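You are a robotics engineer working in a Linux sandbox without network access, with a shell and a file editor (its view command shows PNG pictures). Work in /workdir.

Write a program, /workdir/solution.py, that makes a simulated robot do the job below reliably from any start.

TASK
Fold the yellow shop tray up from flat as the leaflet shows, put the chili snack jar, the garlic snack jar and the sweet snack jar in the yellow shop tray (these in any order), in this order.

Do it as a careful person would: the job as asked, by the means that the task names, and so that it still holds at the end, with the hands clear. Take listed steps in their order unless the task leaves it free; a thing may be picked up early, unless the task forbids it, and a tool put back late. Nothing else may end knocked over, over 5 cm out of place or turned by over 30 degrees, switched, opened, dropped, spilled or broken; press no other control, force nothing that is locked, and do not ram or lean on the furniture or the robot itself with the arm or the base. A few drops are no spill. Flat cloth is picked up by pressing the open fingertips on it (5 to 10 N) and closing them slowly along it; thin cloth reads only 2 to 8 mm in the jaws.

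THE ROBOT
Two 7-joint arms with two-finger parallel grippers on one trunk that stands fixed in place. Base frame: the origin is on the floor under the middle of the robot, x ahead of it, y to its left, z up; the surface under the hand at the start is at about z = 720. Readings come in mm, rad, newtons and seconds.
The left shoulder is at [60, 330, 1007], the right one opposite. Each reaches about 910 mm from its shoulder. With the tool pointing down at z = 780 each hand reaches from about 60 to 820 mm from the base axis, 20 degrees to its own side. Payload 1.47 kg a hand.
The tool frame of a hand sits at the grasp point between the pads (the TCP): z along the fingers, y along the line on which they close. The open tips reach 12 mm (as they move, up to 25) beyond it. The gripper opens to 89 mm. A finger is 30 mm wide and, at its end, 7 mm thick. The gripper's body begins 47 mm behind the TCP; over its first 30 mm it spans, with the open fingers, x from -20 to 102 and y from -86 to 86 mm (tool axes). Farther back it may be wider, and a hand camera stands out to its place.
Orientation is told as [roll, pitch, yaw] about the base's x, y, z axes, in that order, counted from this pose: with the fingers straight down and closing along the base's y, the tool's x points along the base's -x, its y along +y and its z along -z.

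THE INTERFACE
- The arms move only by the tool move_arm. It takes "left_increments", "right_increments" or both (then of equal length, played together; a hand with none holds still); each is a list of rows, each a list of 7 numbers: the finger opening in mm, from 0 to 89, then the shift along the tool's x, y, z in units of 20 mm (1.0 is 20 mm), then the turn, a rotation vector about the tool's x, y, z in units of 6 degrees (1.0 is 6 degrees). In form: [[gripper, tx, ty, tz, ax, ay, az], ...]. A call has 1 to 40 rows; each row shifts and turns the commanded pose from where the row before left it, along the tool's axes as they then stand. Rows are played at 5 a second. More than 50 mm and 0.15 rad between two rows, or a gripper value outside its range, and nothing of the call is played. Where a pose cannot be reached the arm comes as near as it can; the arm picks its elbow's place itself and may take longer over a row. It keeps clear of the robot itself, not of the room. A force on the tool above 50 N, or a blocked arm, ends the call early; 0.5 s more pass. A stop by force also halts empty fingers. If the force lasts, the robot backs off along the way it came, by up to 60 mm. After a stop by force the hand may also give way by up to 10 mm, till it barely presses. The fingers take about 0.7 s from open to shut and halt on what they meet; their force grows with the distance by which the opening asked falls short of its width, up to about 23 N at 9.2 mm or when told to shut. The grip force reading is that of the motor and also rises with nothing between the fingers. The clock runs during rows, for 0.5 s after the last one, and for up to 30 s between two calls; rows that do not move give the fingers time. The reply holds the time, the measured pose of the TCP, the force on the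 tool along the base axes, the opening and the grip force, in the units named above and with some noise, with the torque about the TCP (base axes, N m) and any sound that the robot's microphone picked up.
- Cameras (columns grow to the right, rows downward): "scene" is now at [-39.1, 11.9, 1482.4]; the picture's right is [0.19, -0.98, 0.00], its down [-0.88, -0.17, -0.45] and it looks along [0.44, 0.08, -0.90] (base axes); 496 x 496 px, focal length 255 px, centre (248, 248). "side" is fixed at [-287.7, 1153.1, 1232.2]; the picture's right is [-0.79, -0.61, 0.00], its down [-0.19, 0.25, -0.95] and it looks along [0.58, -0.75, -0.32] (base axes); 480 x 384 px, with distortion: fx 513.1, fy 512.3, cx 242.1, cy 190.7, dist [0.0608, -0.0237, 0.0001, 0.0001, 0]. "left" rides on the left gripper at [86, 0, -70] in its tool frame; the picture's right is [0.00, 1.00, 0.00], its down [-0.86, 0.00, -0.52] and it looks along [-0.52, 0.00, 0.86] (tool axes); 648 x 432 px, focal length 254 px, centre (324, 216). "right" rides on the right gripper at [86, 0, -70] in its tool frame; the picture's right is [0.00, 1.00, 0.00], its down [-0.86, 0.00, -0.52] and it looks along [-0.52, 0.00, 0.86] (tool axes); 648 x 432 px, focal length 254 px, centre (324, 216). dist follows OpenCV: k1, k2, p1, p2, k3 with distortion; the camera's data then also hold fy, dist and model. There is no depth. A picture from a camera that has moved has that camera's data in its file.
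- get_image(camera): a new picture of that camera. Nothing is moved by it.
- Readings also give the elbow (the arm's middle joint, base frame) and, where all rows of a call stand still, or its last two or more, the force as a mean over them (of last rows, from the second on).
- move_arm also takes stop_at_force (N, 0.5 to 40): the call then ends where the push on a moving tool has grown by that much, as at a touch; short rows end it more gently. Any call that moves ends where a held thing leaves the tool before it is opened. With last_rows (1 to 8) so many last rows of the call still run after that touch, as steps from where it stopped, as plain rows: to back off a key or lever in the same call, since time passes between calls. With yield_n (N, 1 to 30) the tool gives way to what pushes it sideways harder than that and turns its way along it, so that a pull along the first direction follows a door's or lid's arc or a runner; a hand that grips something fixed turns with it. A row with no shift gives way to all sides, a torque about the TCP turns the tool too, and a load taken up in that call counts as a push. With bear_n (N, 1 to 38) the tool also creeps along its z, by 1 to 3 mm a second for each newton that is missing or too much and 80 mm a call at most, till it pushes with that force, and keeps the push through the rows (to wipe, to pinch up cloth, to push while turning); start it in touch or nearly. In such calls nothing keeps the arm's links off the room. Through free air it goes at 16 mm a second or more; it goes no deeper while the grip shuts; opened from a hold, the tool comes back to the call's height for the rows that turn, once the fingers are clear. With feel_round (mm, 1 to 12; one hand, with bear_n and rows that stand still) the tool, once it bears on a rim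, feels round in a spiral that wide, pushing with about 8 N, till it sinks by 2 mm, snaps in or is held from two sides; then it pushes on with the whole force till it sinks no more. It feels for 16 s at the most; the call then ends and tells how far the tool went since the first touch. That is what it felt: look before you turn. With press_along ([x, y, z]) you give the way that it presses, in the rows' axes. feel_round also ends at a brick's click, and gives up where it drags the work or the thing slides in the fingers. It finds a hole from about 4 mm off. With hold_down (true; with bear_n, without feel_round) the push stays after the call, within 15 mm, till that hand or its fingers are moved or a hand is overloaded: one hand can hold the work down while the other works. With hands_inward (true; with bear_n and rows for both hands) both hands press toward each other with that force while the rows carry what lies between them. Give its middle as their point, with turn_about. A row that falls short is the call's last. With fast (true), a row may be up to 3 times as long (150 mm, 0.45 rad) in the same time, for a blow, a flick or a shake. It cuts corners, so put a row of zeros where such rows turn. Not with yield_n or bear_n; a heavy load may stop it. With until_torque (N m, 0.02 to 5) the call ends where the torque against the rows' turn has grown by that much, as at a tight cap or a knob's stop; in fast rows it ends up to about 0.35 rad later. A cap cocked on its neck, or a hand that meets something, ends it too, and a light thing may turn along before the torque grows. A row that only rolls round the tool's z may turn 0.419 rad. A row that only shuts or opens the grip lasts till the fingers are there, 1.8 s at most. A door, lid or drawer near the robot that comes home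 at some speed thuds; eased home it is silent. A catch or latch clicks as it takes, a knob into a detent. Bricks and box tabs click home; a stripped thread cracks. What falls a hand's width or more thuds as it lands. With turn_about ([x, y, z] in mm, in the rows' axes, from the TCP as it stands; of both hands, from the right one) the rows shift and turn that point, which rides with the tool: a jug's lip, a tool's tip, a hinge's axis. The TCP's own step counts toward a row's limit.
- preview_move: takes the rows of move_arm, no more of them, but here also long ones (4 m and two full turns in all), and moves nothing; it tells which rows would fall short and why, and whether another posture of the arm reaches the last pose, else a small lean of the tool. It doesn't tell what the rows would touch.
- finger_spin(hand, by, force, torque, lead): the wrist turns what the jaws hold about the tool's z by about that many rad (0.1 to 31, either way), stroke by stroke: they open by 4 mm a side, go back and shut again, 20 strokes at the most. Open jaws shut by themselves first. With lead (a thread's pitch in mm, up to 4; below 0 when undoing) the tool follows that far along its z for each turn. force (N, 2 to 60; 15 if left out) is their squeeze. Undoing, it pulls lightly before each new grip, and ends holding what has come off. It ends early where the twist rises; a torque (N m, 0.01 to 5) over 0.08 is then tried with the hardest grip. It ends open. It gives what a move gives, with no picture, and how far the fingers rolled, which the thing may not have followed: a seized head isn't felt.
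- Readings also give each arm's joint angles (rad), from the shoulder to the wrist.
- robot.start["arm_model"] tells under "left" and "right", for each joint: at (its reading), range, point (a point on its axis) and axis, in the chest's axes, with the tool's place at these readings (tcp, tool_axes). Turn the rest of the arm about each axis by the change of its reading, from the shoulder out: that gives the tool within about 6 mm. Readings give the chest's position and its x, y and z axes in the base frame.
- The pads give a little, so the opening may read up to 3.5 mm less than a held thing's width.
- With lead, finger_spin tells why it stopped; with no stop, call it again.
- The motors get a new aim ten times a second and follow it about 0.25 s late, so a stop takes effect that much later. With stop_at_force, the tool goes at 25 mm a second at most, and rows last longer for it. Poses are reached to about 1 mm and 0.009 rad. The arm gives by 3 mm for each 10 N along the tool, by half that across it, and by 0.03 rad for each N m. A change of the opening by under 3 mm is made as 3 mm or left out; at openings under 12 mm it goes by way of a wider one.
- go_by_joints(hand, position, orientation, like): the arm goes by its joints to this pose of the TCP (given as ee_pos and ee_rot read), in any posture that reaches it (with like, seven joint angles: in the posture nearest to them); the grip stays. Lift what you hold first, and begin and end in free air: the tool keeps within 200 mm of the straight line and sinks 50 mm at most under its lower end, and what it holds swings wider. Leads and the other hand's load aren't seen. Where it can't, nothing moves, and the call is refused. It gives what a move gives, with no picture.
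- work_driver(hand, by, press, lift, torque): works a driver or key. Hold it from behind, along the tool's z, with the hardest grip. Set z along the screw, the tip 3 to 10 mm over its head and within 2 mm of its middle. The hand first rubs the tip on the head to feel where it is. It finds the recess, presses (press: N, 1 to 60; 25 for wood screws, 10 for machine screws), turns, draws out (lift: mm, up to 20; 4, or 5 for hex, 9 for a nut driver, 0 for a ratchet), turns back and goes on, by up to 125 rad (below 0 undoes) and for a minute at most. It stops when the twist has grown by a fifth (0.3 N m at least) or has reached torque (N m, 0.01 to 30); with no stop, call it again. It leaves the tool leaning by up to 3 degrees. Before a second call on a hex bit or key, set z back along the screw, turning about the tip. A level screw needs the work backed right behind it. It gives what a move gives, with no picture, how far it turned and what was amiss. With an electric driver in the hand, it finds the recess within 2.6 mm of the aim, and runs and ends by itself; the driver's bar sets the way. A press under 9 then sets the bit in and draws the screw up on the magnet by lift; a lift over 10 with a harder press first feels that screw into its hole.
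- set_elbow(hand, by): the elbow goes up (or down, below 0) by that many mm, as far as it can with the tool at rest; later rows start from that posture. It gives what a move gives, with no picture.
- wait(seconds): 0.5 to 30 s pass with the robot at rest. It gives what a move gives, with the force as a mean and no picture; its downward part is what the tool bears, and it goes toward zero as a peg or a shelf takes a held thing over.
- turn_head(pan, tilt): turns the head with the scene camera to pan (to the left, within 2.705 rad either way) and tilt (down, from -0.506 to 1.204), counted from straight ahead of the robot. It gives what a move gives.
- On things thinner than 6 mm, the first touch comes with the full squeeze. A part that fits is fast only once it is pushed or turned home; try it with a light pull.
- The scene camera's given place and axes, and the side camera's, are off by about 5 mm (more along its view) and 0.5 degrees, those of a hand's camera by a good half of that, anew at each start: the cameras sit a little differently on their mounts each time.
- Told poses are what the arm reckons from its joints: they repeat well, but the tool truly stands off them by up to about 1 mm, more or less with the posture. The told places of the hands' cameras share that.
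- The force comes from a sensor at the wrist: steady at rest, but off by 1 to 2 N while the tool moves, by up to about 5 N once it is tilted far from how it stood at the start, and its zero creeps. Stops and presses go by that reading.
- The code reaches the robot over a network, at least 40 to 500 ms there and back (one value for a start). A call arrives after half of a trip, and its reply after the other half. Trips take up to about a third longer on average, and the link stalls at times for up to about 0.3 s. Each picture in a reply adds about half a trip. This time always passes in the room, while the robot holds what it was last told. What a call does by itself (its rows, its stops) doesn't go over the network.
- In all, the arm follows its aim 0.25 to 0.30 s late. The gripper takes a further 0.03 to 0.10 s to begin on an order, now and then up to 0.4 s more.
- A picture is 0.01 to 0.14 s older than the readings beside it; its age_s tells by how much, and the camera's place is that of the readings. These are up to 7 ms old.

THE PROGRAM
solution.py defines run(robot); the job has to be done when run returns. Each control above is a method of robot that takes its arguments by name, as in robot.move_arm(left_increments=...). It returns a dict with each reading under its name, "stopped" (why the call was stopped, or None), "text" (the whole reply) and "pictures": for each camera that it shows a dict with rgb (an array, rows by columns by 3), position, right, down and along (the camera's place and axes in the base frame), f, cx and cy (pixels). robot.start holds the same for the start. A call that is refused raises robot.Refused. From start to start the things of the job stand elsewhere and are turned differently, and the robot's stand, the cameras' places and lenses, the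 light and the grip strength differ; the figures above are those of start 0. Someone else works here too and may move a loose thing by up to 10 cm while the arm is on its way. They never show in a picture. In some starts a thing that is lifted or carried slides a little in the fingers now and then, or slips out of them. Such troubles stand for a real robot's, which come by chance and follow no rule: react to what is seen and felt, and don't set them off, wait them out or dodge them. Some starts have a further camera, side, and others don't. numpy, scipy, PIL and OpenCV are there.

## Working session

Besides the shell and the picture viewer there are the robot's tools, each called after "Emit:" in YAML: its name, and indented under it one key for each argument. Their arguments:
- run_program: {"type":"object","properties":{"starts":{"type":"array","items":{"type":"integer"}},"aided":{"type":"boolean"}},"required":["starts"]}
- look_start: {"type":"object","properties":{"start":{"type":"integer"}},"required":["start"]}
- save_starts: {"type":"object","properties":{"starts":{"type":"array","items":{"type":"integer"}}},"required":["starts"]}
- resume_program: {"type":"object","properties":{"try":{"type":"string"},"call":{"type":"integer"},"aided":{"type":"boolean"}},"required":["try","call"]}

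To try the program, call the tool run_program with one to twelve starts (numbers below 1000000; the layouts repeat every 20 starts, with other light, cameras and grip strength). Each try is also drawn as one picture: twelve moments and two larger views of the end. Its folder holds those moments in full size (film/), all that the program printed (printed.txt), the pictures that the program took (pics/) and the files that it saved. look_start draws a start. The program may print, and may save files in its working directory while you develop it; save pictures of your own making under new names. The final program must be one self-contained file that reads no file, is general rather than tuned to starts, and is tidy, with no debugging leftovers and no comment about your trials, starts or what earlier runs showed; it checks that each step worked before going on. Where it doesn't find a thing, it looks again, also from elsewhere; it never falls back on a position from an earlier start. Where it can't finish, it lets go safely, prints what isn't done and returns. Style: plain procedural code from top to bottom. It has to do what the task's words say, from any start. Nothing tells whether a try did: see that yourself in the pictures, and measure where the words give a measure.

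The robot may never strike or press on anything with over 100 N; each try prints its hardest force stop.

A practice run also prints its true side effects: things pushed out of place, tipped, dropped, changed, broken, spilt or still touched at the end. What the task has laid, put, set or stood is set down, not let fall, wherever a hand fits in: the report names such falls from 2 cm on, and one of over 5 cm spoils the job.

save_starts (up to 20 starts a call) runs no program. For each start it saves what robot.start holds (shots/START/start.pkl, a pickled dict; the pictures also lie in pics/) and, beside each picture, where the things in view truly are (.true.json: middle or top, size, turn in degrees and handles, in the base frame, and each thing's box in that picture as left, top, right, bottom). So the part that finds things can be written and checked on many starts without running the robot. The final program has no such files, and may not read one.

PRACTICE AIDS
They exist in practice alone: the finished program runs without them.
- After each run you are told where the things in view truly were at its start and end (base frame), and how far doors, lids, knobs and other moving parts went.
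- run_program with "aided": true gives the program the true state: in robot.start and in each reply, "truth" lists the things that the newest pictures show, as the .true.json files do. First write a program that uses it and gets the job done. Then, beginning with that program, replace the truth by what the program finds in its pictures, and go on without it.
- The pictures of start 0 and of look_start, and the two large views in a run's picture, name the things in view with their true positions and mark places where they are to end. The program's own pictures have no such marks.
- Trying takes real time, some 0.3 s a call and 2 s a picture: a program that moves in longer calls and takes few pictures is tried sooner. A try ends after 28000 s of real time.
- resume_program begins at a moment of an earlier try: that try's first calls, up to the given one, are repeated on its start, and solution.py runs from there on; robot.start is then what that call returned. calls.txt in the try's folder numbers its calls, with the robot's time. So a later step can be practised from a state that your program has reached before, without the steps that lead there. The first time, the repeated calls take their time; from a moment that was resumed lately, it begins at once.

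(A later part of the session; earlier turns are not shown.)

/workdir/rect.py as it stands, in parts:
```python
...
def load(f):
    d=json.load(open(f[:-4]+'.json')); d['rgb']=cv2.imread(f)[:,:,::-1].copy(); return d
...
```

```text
truly, parts that move: yellow shop tray left outer wall turns from 90 (shut) to 0 (open) degrees: 0 at the start, 0 to 90.5 on the way, 89.5 at the end; yellow shop tray left front ear turns from 90 (shut) to 0 (open) degrees: -0 at the start, -3 to 162.9 on the way, 89.5 at the end; yellow shop tray left wall top turns from 90 (shut) to 0 (open) degrees: -0 at the start, -0 to 99.3 on the way, 82.1 at the end; yellow shop tray left inner wall turns from 90 (shut) to 0 (open) degrees: -0 at the start, -0 to 100.6 on the way, 97 at the end; yellow shop tray left back ear turns from 90 (shut) to 0 (open) degrees: 0 at the start, -2.8 to 163.4 on the way, 89.5 at the end; yellow shop tray front wall turns from 90 (shut) to 0 (open) degrees: -0 at the start, -0 to 136 on the way, 89.4 at the end; yellow shop tray back wall turns from 90 (shut) to 0 (open) degrees: -0 at the start, -0 to 135.9 on the way, 89.4 at the end; yellow shop tray right front ear turns from 90 (shut) to 0 (open) degrees: 0 at the start, -3 to 164.5 on the way, 89.5 at the end
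Done: the tray is folded and the three jars stand in it.

start 8408: the program ran to its end; ended at 650 s after 303 calls; force stops 0; side effects: none; picture: runs/054_start8408/film.png
truly, at the start (base frame, mm): yellow shop tray middle [477.0, 221.0, 721.0], turned -61.0 degrees; chili snack jar middle [609.0, -87.0, 758.0], turned -74.0 degrees; yellow shop tray inside top [481.0, 223.0, 723.0], turned -61.0 degrees; garlic snack jar middle [525.0, -111.0, 758.0], turned -74.0 degrees; sweet snack jar middle [440.0, -135.0, 758.0], turned -74.0 degrees; jar board middle [525.0, -111.0, 726.0], turned -74.0 degrees; yellow shop tray front wall middle [405.0, 180.0, 721.0], turned to -0.0 degrees (shut 90.0, open 0.0); yellow shop tray left front ear middle [343.0, 294.0, 721.0], turned to -0.0 degrees (shut 90.0, open 0.0); yellow shop tray right front ear middle [469.0, 68.0, 721.0], turned to 0.0 degrees (shut 90.0, open 0.0); yellow shop tray left outer wall middle [412.0, 339.0, 721.0], turned to 0.0 degrees (shut 90.0, open 0.0); yellow shop tray back wall middle [550.0, 261.0, 721.0], turned to -0.0 degrees (shut 90.0, open 0.0); yellow shop tray right outer wall middle [543.0, 103.0, 721.0], turned to 0.0 degrees (shut 90.0, open 0.0); yellow shop tray left wall top middle [397.0, 365.0, 721.0], turned to -0.0 degrees (shut 90.0, open 0.0); yellow shop tray right inner wall middle [572.0, 51.0, 721.0], turned to -0.0 degrees (shut 90.0, open 0.0); yellow shop tray right wall top middle [558.0, 77.0, 721.0], turned to -0.0 degrees (shut 90.0, open 0.0); yellow shop tray left back ear middle [486.0, 374.0, 721.0], turned to 0.0 degrees (shut 90.0, open 0.0)
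truly, at the end (base frame, mm): yellow shop tray middle [457.0, 232.0, 721.0], turned -86.0 degrees; chili snack jar middle [463.0, 173.0, 757.0], turned -145.0 degrees; yellow shop tray inside top [461.0, 233.0, 723.0], turned -86.0 degrees; garlic snack jar middle [459.0, 231.0, 757.0], turned -145.0 degrees; sweet snack jar middle [454.0, 293.0, 757.0], turned 5.0 degrees; dish cloth middle [431.0, -401.0, 723.0], its own corners [[494.0, -457.0, 721.0], [495.0, -450.0, 723.0], [492.0, -450.0, 724.0], [489.0, -455.0, 725.0]], 27% lying open; yellow shop tray left wall top middle [451.0, 337.0, 775.0], turned to 80.6 degrees (shut 90.0, open 0.0); yellow shop tray left outer wall middle [451.0, 341.0, 748.0], turned to 89.5 degrees (shut 90.0, open 0.0); yellow shop tray left front ear middle [419.0, 335.0, 747.0], turned to 89.5 degrees (shut 90.0, open 0.0); yellow shop tray left inner wall middle [451.0, 334.0, 750.0], turned to 98.5 degrees (shut 90.0, open 0.0); yellow shop tray left back ear middle [483.0, 339.0, 747.0], turned to 89.5 degrees (shut 90.0, open 0.0); food container middle [610.0, -390.0, 746.0], turned 94.0 degrees; yellow shop tray front wall middle [401.0, 229.0, 748.0], turned to 89.3 degrees (shut 90.0, open 0.0); yellow shop tray back wall middle [514.0, 236.0, 748.0], turned to 89.3 degrees (shut 90.0, open 0.0); pastry brush middle [645.0, 740.0, 726.0], turned -94.0 degrees; jar board middle [525.0, -111.0, 726.0], turned -74.0 degrees
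truly, parts that move: yellow shop tray front wall turns from 90 (shut) to 0 (open) degrees: -0 at the start, -0 to 135.8 on the way, 89.3 at the end; yellow shop tray left front ear turns from 90 (shut) to 0 (open) degrees: -0 at the start, -2.6 to 162.9 on the way, 89.5 at the end; yellow shop tray right front ear turns from 90 (shut) to 0 (open) degrees: 0 at the start, -2.6 to 163.5 on the way, 89.5 at the end; yellow shop tray left outer wall turns from 90 (shut) to 0 (open) degrees: 0 at the start, 0 to 90.5 on the way, 89.5 at the end; yellow shop tray back wall turns from 90 (shut) to 0 (open) degrees: -0 at the start, -0 to 135.3 on the way, 89.3 at the end; yellow shop tray right outer wall turns from 90 (shut) to 0 (open) degrees: 0 at the start, 0 to 90.5 on the way, 89.5 at the end; yellow shop tray left wall top turns from 90 (shut) to 0 (open) degrees: -0 at the start, -0 to 99.3 on the way, 80.6 at the end; yellow shop tray right inner wall turns from 90 (shut) to 0 (open) degrees: -0 at the start, -0 to 101.5 on the way, 97.9 at the end
Done: the tray is folded and the three jars stand in it.

start 9515: the program ran to its end; ended at 707 s after 307 calls; force stops 0; side effects: none; picture: runs/054_start9515/film.png
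truly, at the start (base frame, mm): yellow shop tray middle [453.0, 70.0, 721.0], turned -110.0 degrees; chili snack jar middle [559.0, -248.0, 758.0], turned -85.0 degrees; yellow shop tray inside top [456.0, 69.0, 723.0], turned -110.0 degrees; garlic snack jar middle [472.0, -257.0, 758.0], turned -85.0 degrees; sweet snack jar middle [384.0, -265.0, 758.0], turned -85.0 degrees; yellow shop tray front wall middle [374.0, 98.0, 721.0], turned to -0.0 degrees (shut 90.0, open 0.0); yellow shop tray right front ear middle [332.0, -25.0, 721.0], turned to 0.0 degrees (shut 90.0, open 0.0); yellow shop tray right outer wall middle [407.0, -57.0, 721.0], turned to 0.0 degrees (shut 90.0, open 0.0); jar board middle [472.0, -257.0, 726.0], turned -85.0 degrees; yellow shop tray right wall top middle [397.0, -85.0, 721.0], turned to -0.0 degrees (shut 90.0, open 0.0); yellow shop tray back wall middle [531.0, 42.0, 721.0], turned to -0.0 degrees (shut 90.0, open 0.0); yellow shop tray right inner wall middle [388.0, -113.0, 721.0], turned to -0.0 degrees (shut 90.0, open 0.0); yellow shop tray right back ear middle [486.0, -79.0, 721.0], turned to -0.0 degrees (shut 90.0, open 0.0); food container middle [560.0, -540.0, 746.0], turned 94.0 degrees; yellow shop tray left front ear middle [419.0, 220.0, 721.0], turned to -0.0 degrees (shut 90.0, open 0.0); yellow shop tray left outer wall middle [498.0, 197.0, 721.0], turned to 0.0 degrees (shut 90.0, open 0.0)
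truly, at the end (base frame, mm): yellow shop tray middle [408.0, 97.0, 721.0], turned -84.0 degrees; chili snack jar middle [418.0, 37.0, 757.0], turned -154.0 degrees; yellow shop tray inside top [412.0, 97.0, 723.0], turned -84.0 degrees; garlic snack jar middle [412.0, 96.0, 757.0], turned -154.0 degrees; sweet snack jar middle [404.0, 155.0, 757.0], turned -154.0 degrees; dish cloth middle [381.0, -551.0, 723.0], its own corners [[444.0, -607.0, 721.0], [445.0, -600.0, 723.0], [442.0, -600.0, 724.0], [439.0, -605.0, 725.0]], 27% lying open; yellow shop tray left wall top middle [398.0, 201.0, 775.0], turned to 81.1 degrees (shut 90.0, open 0.0); food container middle [560.0, -540.0, 746.0], turned 94.0 degrees; yellow shop tray left outer wall middle [398.0, 205.0, 748.0], turned to 89.5 degrees (shut 90.0, open 0.0); yellow shop tray left back ear middle [430.0, 204.0, 747.0], turned to 89.5 degrees (shut 90.0, open 0.0); yellow shop tray left inner wall middle [398.0, 198.0, 750.0], turned to 98.0 degrees (shut 90.0, open 0.0); yellow shop tray left front ear middle [366.0, 198.0, 747.0], turned to 89.5 degrees (shut 90.0, open 0.0); pastry brush middle [595.0, 590.0, 726.0], turned -94.0 degrees; yellow shop tray back wall middle [465.0, 102.0, 748.0], turned to 89.4 degrees (shut 90.0, open 0.0); yellow shop tray front wall middle [352.0, 91.0, 748.0], turned to 89.4 degrees (shut 90.0, open 0.0); jar board middle [472.0, -257.0, 726.0], turned -85.0 degrees
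truly, parts that move: yellow shop tray front wall turns from 90 (shut) to 0 (open) degrees: -0 at the start, -0 to 136.2 on the way, 89.4 at the end; yellow shop tray right front ear turns from 90 (shut) to 0 (open) degrees: 0 at the start, -3.4 to 163 on the way, 89.5 at the end; yellow shop tray right outer wall turns from 90 (shut) to 0 (open) degrees: 0 at the start, 0 to 90.6 on the way, 89.5 at the end; yellow shop tray right wall top turns from 90 (shut) to 0 (open) degrees: -0 at the start, -0 to 98.7 on the way, 80.9 at the end; yellow shop tray back wall turns from 90 (shut) to 0 (open) degrees: -0 at the start, -0 to 135.6 on the way, 89.4 at the end; yellow shop tray right inner wall turns from 90 (shut) to 0 (open) degrees: -0 at the start, -0 to 101.3 on the way, 98.2 at the end; yellow shop tray right back ear turns from 90 (shut) to 0 (open) degrees: -0 at the start, -2.3 to 163 on the way, 89.5 at the end; yellow shop tray left front ear turns from 90 (shut) to 0 (open) degrees: -0 at the start, -3.4 to 161.8 on the way, 89.5 at the end
Done: the tray is folded and the three jars stand in it.

start 10610: the program ran to its end; ended at 607 s after 324 calls; force stops 0; side effects: none; picture: runs/054_start10610/film.png
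truly, at the start (base frame, mm): yellow shop tray middle [530.0, 193.0, 721.0], turned -100.0 degrees; chili snack jar middle [607.0, -143.0, 758.0], turned -85.0 degrees; yellow shop tray inside top [534.0, 192.0, 723.0], turned -100.0 degrees; garlic snack jar middle [519.0, -152.0, 758.0], turned -85.0 degrees; sweet snack jar middle [432.0, -160.0, 758.0], turned -85.0 degrees; yellow shop tray left back ear middle [632.0, 306.0, 721.0], turned to 0.0 degrees (shut 90.0, open 0.0); yellow shop tray left outer wall middle [553.0, 326.0, 721.0], turned to 0.0 degrees (shut 90.0, open 0.0); yellow shop tray left wall top middle [558.0, 355.0, 721.0], turned to -0.0 degrees (shut 90.0, open 0.0); yellow shop tray back wall middle [612.0, 178.0, 721.0], turned to -0.0 degrees (shut 90.0, open 0.0); yellow shop tray left inner wall middle [563.0, 384.0, 721.0], turned to -0.0 degrees (shut 90.0, open 0.0); yellow shop tray left front ear middle [471.0, 334.0, 721.0], turned to -0.0 degrees (shut 90.0, open 0.0); yellow shop tray front wall middle [448.0, 207.0, 721.0], turned to -0.0 degrees (shut 90.0, open 0.0); yellow shop tray right back ear middle [588.0, 51.0, 721.0], turned to -0.0 degrees (shut 90.0, open 0.0); yellow shop tray right outer wall middle [507.0, 59.0, 721.0], turned to 0.0 degrees (shut 90.0, open 0.0); wide bowl middle [862.0, 274.0, 761.0], turned 90.0 degrees; yellow shop tray right front ear middle [427.0, 79.0, 721.0], turned to 0.0 degrees (shut 90.0, open 0.0)
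truly, at the end (base frame, mm): yellow shop tray middle [458.0, 200.0, 721.0], turned -85.0 degrees; chili snack jar middle [467.0, 141.0, 757.0], turned -155.0 degrees; yellow shop tray inside top [462.0, 201.0, 723.0], turned -85.0 degrees; garlic snack jar middle [462.0, 198.0, 757.0], turned -154.0 degrees; sweet snack jar middle [456.0, 259.0, 757.0], turned -4.0 degrees; dish cloth middle [431.0, -451.0, 723.0], its own corners [[494.0, -507.0, 721.0], [495.0, -500.0, 723.0], [492.0, -500.0, 724.0], [489.0, -505.0, 725.0]], 27% lying open; yellow shop tray left wall top middle [448.0, 305.0, 775.0], turned to 81.9 degrees (shut 90.0, open 0.0); yellow shop tray left outer wall middle [448.0, 308.0, 748.0], turned to 89.5 degrees (shut 90.0, open 0.0); yellow shop tray left front ear middle [416.0, 302.0, 747.0], turned to 89.5 degrees (shut 90.0, open 0.0); yellow shop tray left inner wall middle [449.0, 301.0, 749.0], turned to 97.3 degrees (shut 90.0, open 0.0); yellow shop tray left back ear middle [480.0, 308.0, 747.0], turned to 89.5 degrees (shut 90.0, open 0.0); food container middle [610.0, -440.0, 746.0], turned 94.0 degrees; yellow shop tray front wall middle [402.0, 195.0, 748.0], turned to 89.4 degrees (shut 90.0, open 0.0); pastry brush middle [645.0, 690.0, 726.0], turned -94.0 degrees; yellow shop tray back wall middle [515.0, 206.0, 748.0], turned to 89.4 degrees (shut 90.0, open 0.0); jar board middle [519.0, -152.0, 726.0], turned -85.0 degrees
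truly, parts that move: yellow shop tray left back ear turns from 90 (shut) to 0 (open) degrees: 0 at the start, -2.2 to 165.3 on the way, 89.5 at the end; yellow shop tray left outer wall turns from 90 (shut) to 0 (open) degrees: 0 at the start, 0 to 90.5 on the way, 89.5 at the end; yellow shop tray left wall top turns from 90 (shut) to 0 (open) degrees: -0 at the start, -0 to 99.4 on the way, 81.9 at the end; yellow shop tray back wall turns from 90 (shut) to 0 (open) degrees: -0 at the start, -0 to 135.5 on the way, 89.4 at the end; yellow shop tray left inner wall turns from 90 (shut) to 0 (open) degrees: -0 at the start, -0 to 100.7 on the way, 97.3 at the end; yellow shop tray left front ear turns from 90 (shut) to 0 (open) degrees: -0 at the start, -1.9 to 162 on the way, 89.5 at the end; yellow shop tray front wall turns from 90 (shut) to 0 (open) degrees: -0 at the start, -0 to 135.3 on the way, 89.4 at the end; yellow shop tray right back ear turns from 90 (shut) to 0 (open) degrees: -0 at the start, -2.2 to 162.2 on the way, 89.5 at the end
Done: the tray is folded and the three jars stand in it.

start 11713: the program ran to its end; ended at 564 s after 303 calls; force stops 0; side effects: none; picture: runs/054_start11713/film.png
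truly, at the start (base frame, mm): yellow shop tray middle [491.0, 167.0, 721.0], turned -110.0 degrees; chili snack jar middle [607.0, -154.0, 758.0], turned -95.0 degrees; yellow shop tray inside top [495.0, 165.0, 723.0], turned -110.0 degrees; garlic snack jar middle [519.0, -147.0, 758.0], turned -95.0 degrees; sweet snack jar middle [431.0, -140.0, 758.0], turned -95.0 degrees; jar board middle [519.0, -147.0, 726.0], turned -95.0 degrees; yellow shop tray front wall middle [413.0, 196.0, 721.0], turned to -0.0 degrees (shut 90.0, open 0.0); food container middle [610.0, -440.0, 746.0], turned 94.0 degrees; yellow shop tray right front ear middle [369.0, 74.0, 721.0], turned to 0.0 degrees (shut 90.0, open 0.0); yellow shop tray right outer wall middle [444.0, 40.0, 721.0], turned to 0.0 degrees (shut 90.0, open 0.0); yellow shop tray back wall middle [569.0, 138.0, 721.0], turned to -0.0 degrees (shut 90.0, open 0.0); yellow shop tray right wall top middle [433.0, 12.0, 721.0], turned to -0.0 degrees (shut 90.0, open 0.0); yellow shop tray left front ear middle [460.0, 317.0, 721.0], turned to -0.0 degrees (shut 90.0, open 0.0); yellow shop tray right back ear middle [522.0, 17.0, 721.0], turned to -0.0 degrees (shut 90.0, open 0.0); yellow shop tray left outer wall middle [538.0, 293.0, 721.0], turned to 0.0 degrees (shut 90.0, open 0.0); yellow shop tray right inner wall middle [423.0, -15.0, 721.0], turned to -0.0 degrees (shut 90.0, open 0.0)
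truly, at the end (base frame, mm): yellow shop tray middle [458.0, 186.0, 721.0], turned -84.0 degrees; chili snack jar middle [465.0, 126.0, 757.0], turned -164.0 degrees; yellow shop tray inside top [462.0, 186.0, 723.0], turned -84.0 degrees; garlic snack jar middle [460.0, 184.0, 757.0], turned -164.0 degrees; sweet snack jar middle [453.0, 245.0, 757.0], turned -164.0 degrees; dish cloth middle [431.0, -451.0, 723.0], its own corners [[494.0, -507.0, 721.0], [495.0, -500.0, 723.0], [492.0, -500.0, 724.0], [489.0, -505.0, 725.0]], 27% lying open; yellow shop tray left wall top middle [447.0, 291.0, 775.0], turned to 82.0 degrees (shut 90.0, open 0.0); yellow shop tray left outer wall middle [447.0, 294.0, 748.0], turned to 89.5 degrees (shut 90.0, open 0.0); yellow shop tray left front ear middle [415.0, 287.0, 747.0], turned to 89.5 degrees (shut 90.0, open 0.0); yellow shop tray left inner wall middle [447.0, 287.0, 749.0], turned to 97.1 degrees (shut 90.0, open 0.0); yellow shop tray left back ear middle [479.0, 294.0, 747.0], turned to 89.5 degrees (shut 90.0, open 0.0); food container middle [610.0, -440.0, 746.0], turned 94.0 degrees; yellow shop tray front wall middle [401.0, 180.0, 748.0], turned to 89.5 degrees (shut 90.0, open 0.0); yellow shop tray back wall middle [514.0, 192.0, 748.0], turned to 89.3 degrees (shut 90.0, open 0.0); pastry brush middle [645.0, 690.0, 726.0], turned -94.0 degrees; jar board middle [519.0, -147.0, 726.0], turned -95.0 degrees
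truly, parts that move: yellow shop tray front wall turns from 90 (shut) to 0 (open) degrees: -0 at the start, -0 to 136 on the way, 89.5 at the end; yellow shop tray right front ear turns from 90 (shut) to 0 (open) degrees: 0 at the start, -3 to 163 on the way, 89.5 at the end; yellow shop tray right outer wall turns from 90 (shut) to 0 (open) degrees: 0 at the start, 0 to 90.5 on the way, 89.5 at the end; yellow shop tray back wall turns from 90 (shut) to 0 (open) degrees: -0 at the start, -0 to 135.9 on the way, 89.3 at the end; yellow shop tray right wall top turns from 90 (shut) to 0 (open) degrees: -0 at the start, -0 to 99.4 on the way, 81.3 at the end; yellow shop tray left front ear turns from 90 (shut) to 0 (open) degrees: -0 at the start, -3 to 162.5 on the way, 89.5 at the end; yellow shop tray right back ear turns from 90 (shut) to 0 (open) degrees: -0 at the start, -2.9 to 161.7 on the way, 89.5 at the end; yellow shop tray left outer wall turns from 90 (shut) to 0 (open) degrees: 0 at the start, 0 to 90.5 on the way, 89.5 at the end
Done: the tray is folded and the three jars stand in it.

start 12817: the program ran to its end; ended at 627 s after 333 calls; force stops 0; side effects: none; picture: runs/054_start12817/film.png
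truly, at the start (base frame, mm): yellow shop tray middle [554.0, 186.0, 721.0], turned -86.0 degrees; chili snack jar middle [603.0, -137.0, 758.0], turned -87.0 degrees; yellow shop tray inside top [558.0, 186.0, 723.0], turned -86.0 degrees; garlic snack jar middle [515.0, -141.0, 758.0], turned -87.0 degrees; sweet snack jar middle [427.0, -145.0, 758.0], turned -87.0 degrees; jar board middle [515.0, -141.0, 726.0], turned -87.0 degrees; yellow shop tray left outer wall middle [546.0, 320.0, 721.0], turned to 0.0 degrees (shut 90.0, open 0.0); yellow shop tray left wall top middle [544.0, 350.0, 721.0], turned to -0.0 degrees (shut 90.0, open 0.0); yellow shop tray left inner wall middle [542.0, 379.0, 721.0], turned to -0.0 degrees (shut 90.0, open 0.0); yellow shop tray left back ear middle [628.0, 320.0, 721.0], turned to 0.0 degrees (shut 90.0, open 0.0); yellow shop tray left front ear middle [465.0, 310.0, 721.0], turned to -0.0 degrees (shut 90.0, open 0.0); yellow shop tray back wall middle [637.0, 191.0, 721.0], turned to -0.0 degrees (shut 90.0, open 0.0); yellow shop tray front wall middle [471.0, 180.0, 721.0], turned to -0.0 degrees (shut 90.0, open 0.0); yellow shop tray right inner wall middle [566.0, -8.0, 721.0], turned to -0.0 degrees (shut 90.0, open 0.0); yellow shop tray right wall top middle [565.0, 21.0, 721.0], turned to -0.0 degrees (shut 90.0, open 0.0); food container middle [610.0, -440.0, 746.0], turned 94.0 degrees
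truly, at the end (base frame, mm): yellow shop tray middle [465.0, 200.0, 721.0], turned -86.0 degrees; chili snack jar middle [471.0, 140.0, 757.0], turned -158.0 degrees; yellow shop tray inside top [469.0, 200.0, 723.0], turned -86.0 degrees; garlic snack jar middle [469.0, 201.0, 757.0], turned -158.0 degrees; sweet snack jar middle [464.0, 258.0, 757.0], turned -8.0 degrees; dish cloth middle [431.0, -451.0, 723.0], its own corners [[494.0, -507.0, 721.0], [495.0, -500.0, 723.0], [492.0, -500.0, 724.0], [489.0, -505.0, 725.0]], 27% lying open; yellow shop tray left wall top middle [457.0, 305.0, 775.0], turned to 81.5 degrees (shut 90.0, open 0.0); yellow shop tray left outer wall middle [457.0, 308.0, 748.0], turned to 89.5 degrees (shut 90.0, open 0.0); yellow shop tray left front ear middle [425.0, 303.0, 747.0], turned to 89.5 degrees (shut 90.0, open 0.0); yellow shop tray left inner wall middle [458.0, 301.0, 749.0], turned to 97.7 degrees (shut 90.0, open 0.0); yellow shop tray left back ear middle [489.0, 307.0, 747.0], turned to 89.5 degrees (shut 90.0, open 0.0); food container middle [610.0, -440.0, 746.0], turned 94.0 degrees; yellow shop tray front wall middle [409.0, 196.0, 748.0], turned to 89.4 degrees (shut 90.0, open 0.0); yellow shop tray back wall middle [522.0, 204.0, 748.0], turned to 89.4 degrees (shut 90.0, open 0.0); pastry brush middle [645.0, 690.0, 726.0], turned -94.0 degrees; jar board middle [515.0, -141.0, 726.0], turned -87.0 degrees
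truly, parts that move: yellow shop tray left outer wall turns from 90 (shut) to 0 (open) degrees: 0 at the start, 0 to 90.5 on the way, 89.5 at the end; yellow shop tray left wall top turns from 90 (shut) to 0 (open) degrees: -0 at the start, -0 to 99.2 on the way, 81.5 at the end; yellow shop tray left inner wall turns from 90 (shut) to 0 (open) degrees: -0 at the start, -0 to 100.9 on the way, 97.7 at the end; yellow shop tray left back ear turns from 90 (shut) to 0 (open) degrees: 0 at the start, -2.8 to 163.1 on the way, 89.5 at the end; yellow shop tray left front ear turns from 90 (shut) to 0 (open) degrees: -0 at the start, -2.1 to 163.5 on the way, 89.5 at the end; yellow shop tray back wall turns from 90 (shut) to 0 (open) degrees: -0 at the start, -0 to 135.9 on the way, 89.4 at the end; yellow shop tray front wall turns from 90 (shut) to 0 (open) degrees: -0 at the start, -0 to 135.4 on the way, 89.4 at the end; yellow shop tray right inner wall turns from 90 (shut) to 0 (open) degrees: -0 at the start, -0 to 100.9 on the way, 98.3 at the end
Done: the tray is folded and the three jars stand in it.

start 13919: the program ran to its end; ended at 588 s after 307 calls; force stops 0; side effects: none; picture: runs/054_start13919/film.png
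truly, at the start (base frame, mm): yellow shop tray middle [529.0, 218.0, 721.0], turned -70.0 degrees; chili snack jar middle [613.0, -108.0, 758.0], turned -94.0 degrees; yellow shop tray inside top [533.0, 219.0, 723.0], turned -70.0 degrees; garlic snack jar middle [525.0, -101.0, 758.0], turned -94.0 degrees; sweet snack jar middle [437.0, -94.0, 758.0], turned -94.0 degrees; yellow shop tray front wall middle [450.0, 190.0, 721.0], turned to -0.0 degrees (shut 90.0, open 0.0); jar board middle [525.0, -101.0, 726.0], turned -94.0 degrees; yellow shop tray left front ear middle [408.0, 312.0, 721.0], turned to -0.0 degrees (shut 90.0, open 0.0); yellow shop tray right front ear middle [495.0, 68.0, 721.0], turned to 0.0 degrees (shut 90.0, open 0.0); yellow shop tray left outer wall middle [483.0, 345.0, 721.0], turned to 0.0 degrees (shut 90.0, open 0.0); yellow shop tray right outer wall middle [574.0, 91.0, 721.0], turned to 0.0 degrees (shut 90.0, open 0.0); yellow shop tray left wall top middle [473.0, 373.0, 721.0], turned to -0.0 degrees (shut 90.0, open 0.0); yellow shop tray back wall middle [607.0, 246.0, 721.0], turned to -0.0 degrees (shut 90.0, open 0.0); yellow shop tray right wall top middle [584.0, 63.0, 721.0], turned to -0.0 degrees (shut 90.0, open 0.0); yellow shop tray left inner wall middle [463.0, 401.0, 721.0], turned to -0.0 degrees (shut 90.0, open 0.0); yellow shop tray right inner wall middle [594.0, 35.0, 721.0], turned to -0.0 degrees (shut 90.0, open 0.0)
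truly, at the end (base frame, mm): yellow shop tray middle [459.0, 240.0, 721.0], turned -86.0 degrees; chili snack jar middle [467.0, 179.0, 757.0], turned -166.0 degrees; yellow shop tray inside top [463.0, 240.0, 723.0], turned -86.0 degrees; garlic snack jar middle [462.0, 238.0, 757.0], turned -165.0 degrees; sweet snack jar middle [458.0, 299.0, 757.0], turned -16.0 degrees; dish cloth middle [431.0, -401.0, 723.0], its own corners [[494.0, -457.0, 721.0], [495.0, -450.0, 723.0], [492.0, -450.0, 724.0], [489.0, -455.0, 725.0]], 27% lying open; yellow shop tray left wall top middle [451.0, 345.0, 775.0], turned to 81.6 degrees (shut 90.0, open 0.0); yellow shop tray left outer wall middle [451.0, 348.0, 748.0], turned to 89.5 degrees (shut 90.0, open 0.0); yellow shop tray left front ear middle [419.0, 342.0, 747.0], turned to 89.5 degrees (shut 90.0, open 0.0); yellow shop tray left inner wall middle [451.0, 341.0, 749.0], turned to 97.5 degrees (shut 90.0, open 0.0); yellow shop tray left back ear middle [483.0, 347.0, 747.0], turned to 89.5 degrees (shut 90.0, open 0.0); food container middle [610.0, -390.0, 746.0], turned 94.0 degrees; yellow shop tray front wall middle [402.0, 236.0, 748.0], turned to 89.4 degrees (shut 90.0, open 0.0); yellow shop tray back wall middle [516.0, 244.0, 748.0], turned to 89.3 degrees (shut 90.0, open 0.0); pastry brush middle [645.0, 740.0, 726.0], turned -94.0 degrees; jar board middle [525.0, -101.0, 726.0], turned -94.0 degrees
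truly, parts that move: yellow shop tray front wall turns from 90 (shut) to 0 (open) degrees: -0 at the start, -0 to 135.6 on the way, 89.4 at the end; yellow shop tray left front ear turns from 90 (shut) to 0 (open) degrees: -0 at the start, -2.3 to 162.9 on the way, 89.5 at the end; yellow shop tray right front ear turns from 90 (shut) to 0 (open) degrees: 0 at the start, -2.3 to 163.6 on the way, 89.5 at the end; yellow shop tray left outer wall turns from 90 (shut) to 0 (open) degrees: 0 at the start, 0 to 90.5 on the way, 89.5 at the end; yellow shop tray right outer wall turns from 90 (shut) to 0 (open) degrees: 0 at the start, 0 to 90.5 on the way, 89.5 at the end; yellow shop tray left wall top turns from 90 (shut) to 0 (open) degrees: -0 at the start, -0 to 99.5 on the way, 81.6 at the end; yellow shop tray back wall turns from 90 (shut) to 0 (open) degrees: -0 at the start, -0 to 135.9 on the way, 89.3 at the end; yellow shop tray right wall top turns from 90 (shut) to 0 (open) degrees: -0 at the start, -0 to 99.2 on the way, 81.9 at the end
Done: the tray is folded and the three jars stand in it.

start 14001: the program ran to its end; ended at 580 s after 306 calls; force stops 0; side effects: none; picture: runs/054_start14001/film.png
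truly, at the start (base frame, mm): yellow shop tray middle [503.0, 182.0, 721.0], turned -84.0 degrees; chili snack jar middle [553.0, -129.0, 758.0], turned -83.0 degrees; yellow shop tray inside top [507.0, 183.0, 723.0], turned -84.0 degrees; garlic snack jar middle [466.0, -139.0, 758.0], turned -83.0 degrees; sweet snack jar middle [378.0, -150.0, 758.0], turned -83.0 degrees; jar board middle [466.0, -139.0, 726.0], turned -83.0 degrees; yellow shop tray front wall middle [421.0, 174.0, 721.0], turned to -0.0 degrees (shut 90.0, open 0.0); yellow shop tray left front ear middle [410.0, 304.0, 721.0], turned to -0.0 degrees (shut 90.0, open 0.0); yellow shop tray right inner wall middle [522.0, -11.0, 721.0], turned to -0.0 degrees (shut 90.0, open 0.0); yellow shop tray left outer wall middle [490.0, 317.0, 721.0], turned to 0.0 degrees (shut 90.0, open 0.0); yellow shop tray right wall top middle [519.0, 18.0, 721.0], turned to -0.0 degrees (shut 90.0, open 0.0); yellow shop tray right front ear middle [435.0, 46.0, 721.0], turned to 0.0 degrees (shut 90.0, open 0.0); yellow shop tray left wall top middle [488.0, 347.0, 721.0], turned to -0.0 degrees (shut 90.0, open 0.0); yellow shop tray back wall middle [586.0, 190.0, 721.0], turned to -0.0 degrees (shut 90.0, open 0.0); yellow shop tray right outer wall middle [516.0, 48.0, 721.0], turned to 0.0 degrees (shut 90.0, open 0.0); yellow shop tray left inner wall middle [485.0, 376.0, 721.0], turned to -0.0 degrees (shut 90.0, open 0.0)
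truly, at the end (base frame, mm): yellow shop tray middle [407.0, 203.0, 721.0], turned -87.0 degrees; chili snack jar middle [412.0, 143.0, 757.0], turned -155.0 degrees; yellow shop tray inside top [411.0, 203.0, 723.0], turned -87.0 degrees; garlic snack jar middle [410.0, 203.0, 757.0], turned -156.0 degrees; sweet snack jar middle [406.0, 261.0, 757.0], turned -152.0 degrees; dish cloth middle [381.0, -451.0, 723.0], its own corners [[444.0, -507.0, 721.0], [445.0, -500.0, 723.0], [442.0, -500.0, 724.0], [439.0, -505.0, 725.0]], 27% lying open; yellow shop tray left wall top middle [401.0, 308.0, 775.0], turned to 82.9 degrees (shut 90.0, open 0.0); food container middle [560.0, -440.0, 746.0], turned 94.0 degrees; yellow shop tray left outer wall middle [400.0, 312.0, 748.0], turned to 89.5 degrees (shut 90.0, open 0.0); yellow shop tray left back ear middle [433.0, 310.0, 747.0], turned to 89.5 degrees (shut 90.0, open 0.0); yellow shop tray left inner wall middle [401.0, 304.0, 749.0], turned to 96.3 degrees (shut 90.0, open 0.0); yellow shop tray left front ear middle [369.0, 306.0, 747.0], turned to 89.5 degrees (shut 90.0, open 0.0); pastry brush middle [595.0, 690.0, 726.0], turned -94.0 degrees; yellow shop tray back wall middle [464.0, 207.0, 748.0], turned to 89.4 degrees (shut 90.0, open 0.0); yellow shop tray front wall middle [350.0, 200.0, 748.0], turned to 89.4 degrees (shut 90.0, open 0.0); jar board middle [466.0, -139.0, 726.0], turned -83.0 degrees
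truly, parts that move: yellow shop tray front wall turns from 90 (shut) to 0 (open) degrees: -0 at the start, -0 to 135.9 on the way, 89.4 at the end; yellow shop tray left front ear turns from 90 (shut) to 0 (open) degrees: -0 at the start, -2.8 to 160.7 on the way, 89.5 at the end; yellow shop tray right inner wall turns from 90 (shut) to 0 (open) degrees: -0 at the start, -0 to 99.7 on the way, 97.6 at the end; yellow shop tray left outer wall turns from 90 (shut) to 0 (open) degrees: 0 at the start, 0 to 90.5 on the way, 89.5 at the end; yellow shop tray right wall top turns from 90 (shut) to 0 (open) degrees: -0 at the start, -0 to 99.3 on the way, 81.6 at the end; yellow shop tray right front ear turns from 90 (shut) to 0 (open) degrees: 0 at the start, -2.8 to 162.2 on the way, 89.5 at the end; yellow shop tray left wall top turns from 90 (shut) to 0 (open) degrees: -0 at the start, -0 to 99.3 on the way, 82.9 at the end; yellow shop tray back wall turns from 90 (shut) to 0 (open) degrees: -0 at the start, -0 to 136 on the way, 89.4 at the end
Done: the tray is folded and the three jars stand in it.
```

```bash
cd /workdir; cat runs/05[34]_*/printed.txt | sort | uniq -c; cmp solution.py runs/054_start14001/solution.py && cmp solution.py runs/053_start2002/solution.py && echo same file; python3 - <<'E'
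import cv2,glob,json,numpy as np
ims=[]
for r in sorted(glob.glob('runs/05[34]_*')):
    f=sorted(glob.glob(r+'/pics/*_scene.png'),key=lambda f:int(f.split('/')[-1].split('_')[0]))[-1]; c=json.load(open(f[:-3]+'json'))
    p=np.array([440,110,750])-c['position']; z=p@c['along']; u,v=int(c['cx']+c['f']*(p@c['right'])/z),int(c['cy']+c['f']*(p@c['down'])/z)
    im=cv2.resize(cv2.imread(f)[v-50:v+45,u-100:u+100],None,fx=2,fy=2,interpolation=cv2.INTER_CUBIC); cv2.putText(im,r.split('start')[1],(3,14),0,.5,(255,255,0),1); ims.append(im)
ims+=[np.zeros_like(ims[0])]*2
cv2.imwrite('v/ends.png',np.vstack([np.hstack(ims[i:i+4]) for i in range(0,16,4)]))
E
grep -n '#' solution.py | cut -c1-130
```

```text
     14 Done: the tray is folded and the three jars stand in it.
same file
22:# Two postures put the elbow out. One leaves the shoulder room near by, the other far across.
31:# The flat blank: where its creases run, and the outline of each kind of panel.
50:# The jars, with the score from which a patch in a picture counts as their lid.
58:# What is known while the job runs: the robot, its last reply, the aims of the hands,
59:# the errors of the cameras, the tray and the jars.
71:# ---------------------------------------------------------------- geometry
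115:# ---------------------------------------------------------------- moving
116:# A way is a list of aims: (TCP, axes, opening, mm a row), with None for what stays as it is.
214:        # Card that springs off a finger is also told as a thing leaving the tool.
264:    # The wrist has half a turn each way; beyond that it must unwind.
289:# ---------------------------------------------------------------- seeing
469:        # The folds keep their angles until the tray as a whole is in its place.
568:    # Toward the camera the lid's side shows, so there its lower rim is the sharp one.
577:    # The table is red too. It does not show through a jar, and it has more blue than the red lid.
599:# ---------------------------------------------------------------- holding the tray
678:            # A move away from the jars comes before the turn that swings a flap toward them.
707:# ---------------------------------------------------------------- folding
862:    # The flap's edge would jam under the sloping backs of the fingers, so their sides raise it.
930:# ---------------------------------------------------------------- the jars
1045:        # From here the camera sees the tray's right end past the jar.
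1114:# ---------------------------------------------------------------- the job
```

View /workdir/v/ends.png

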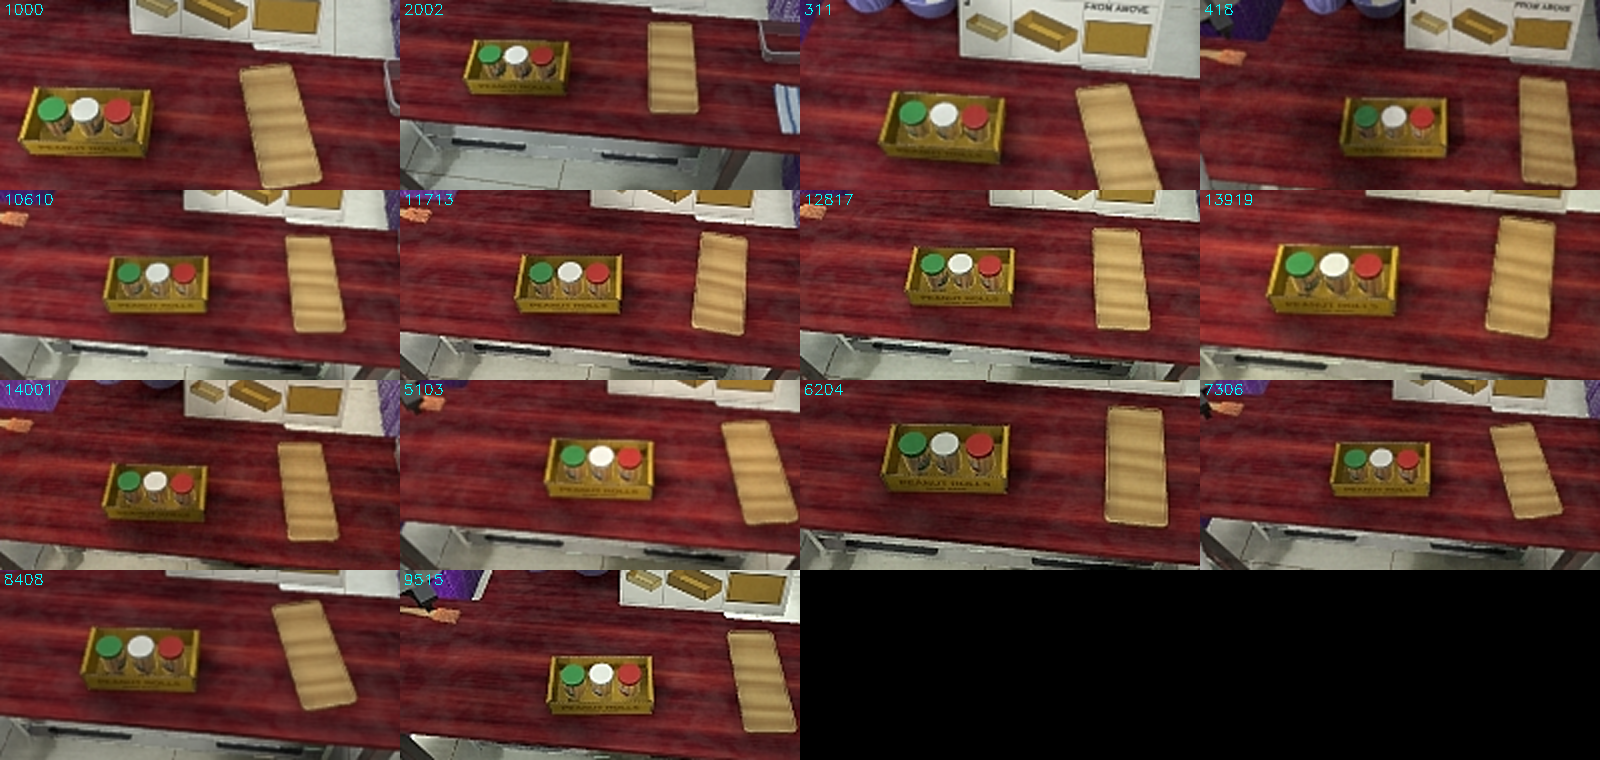

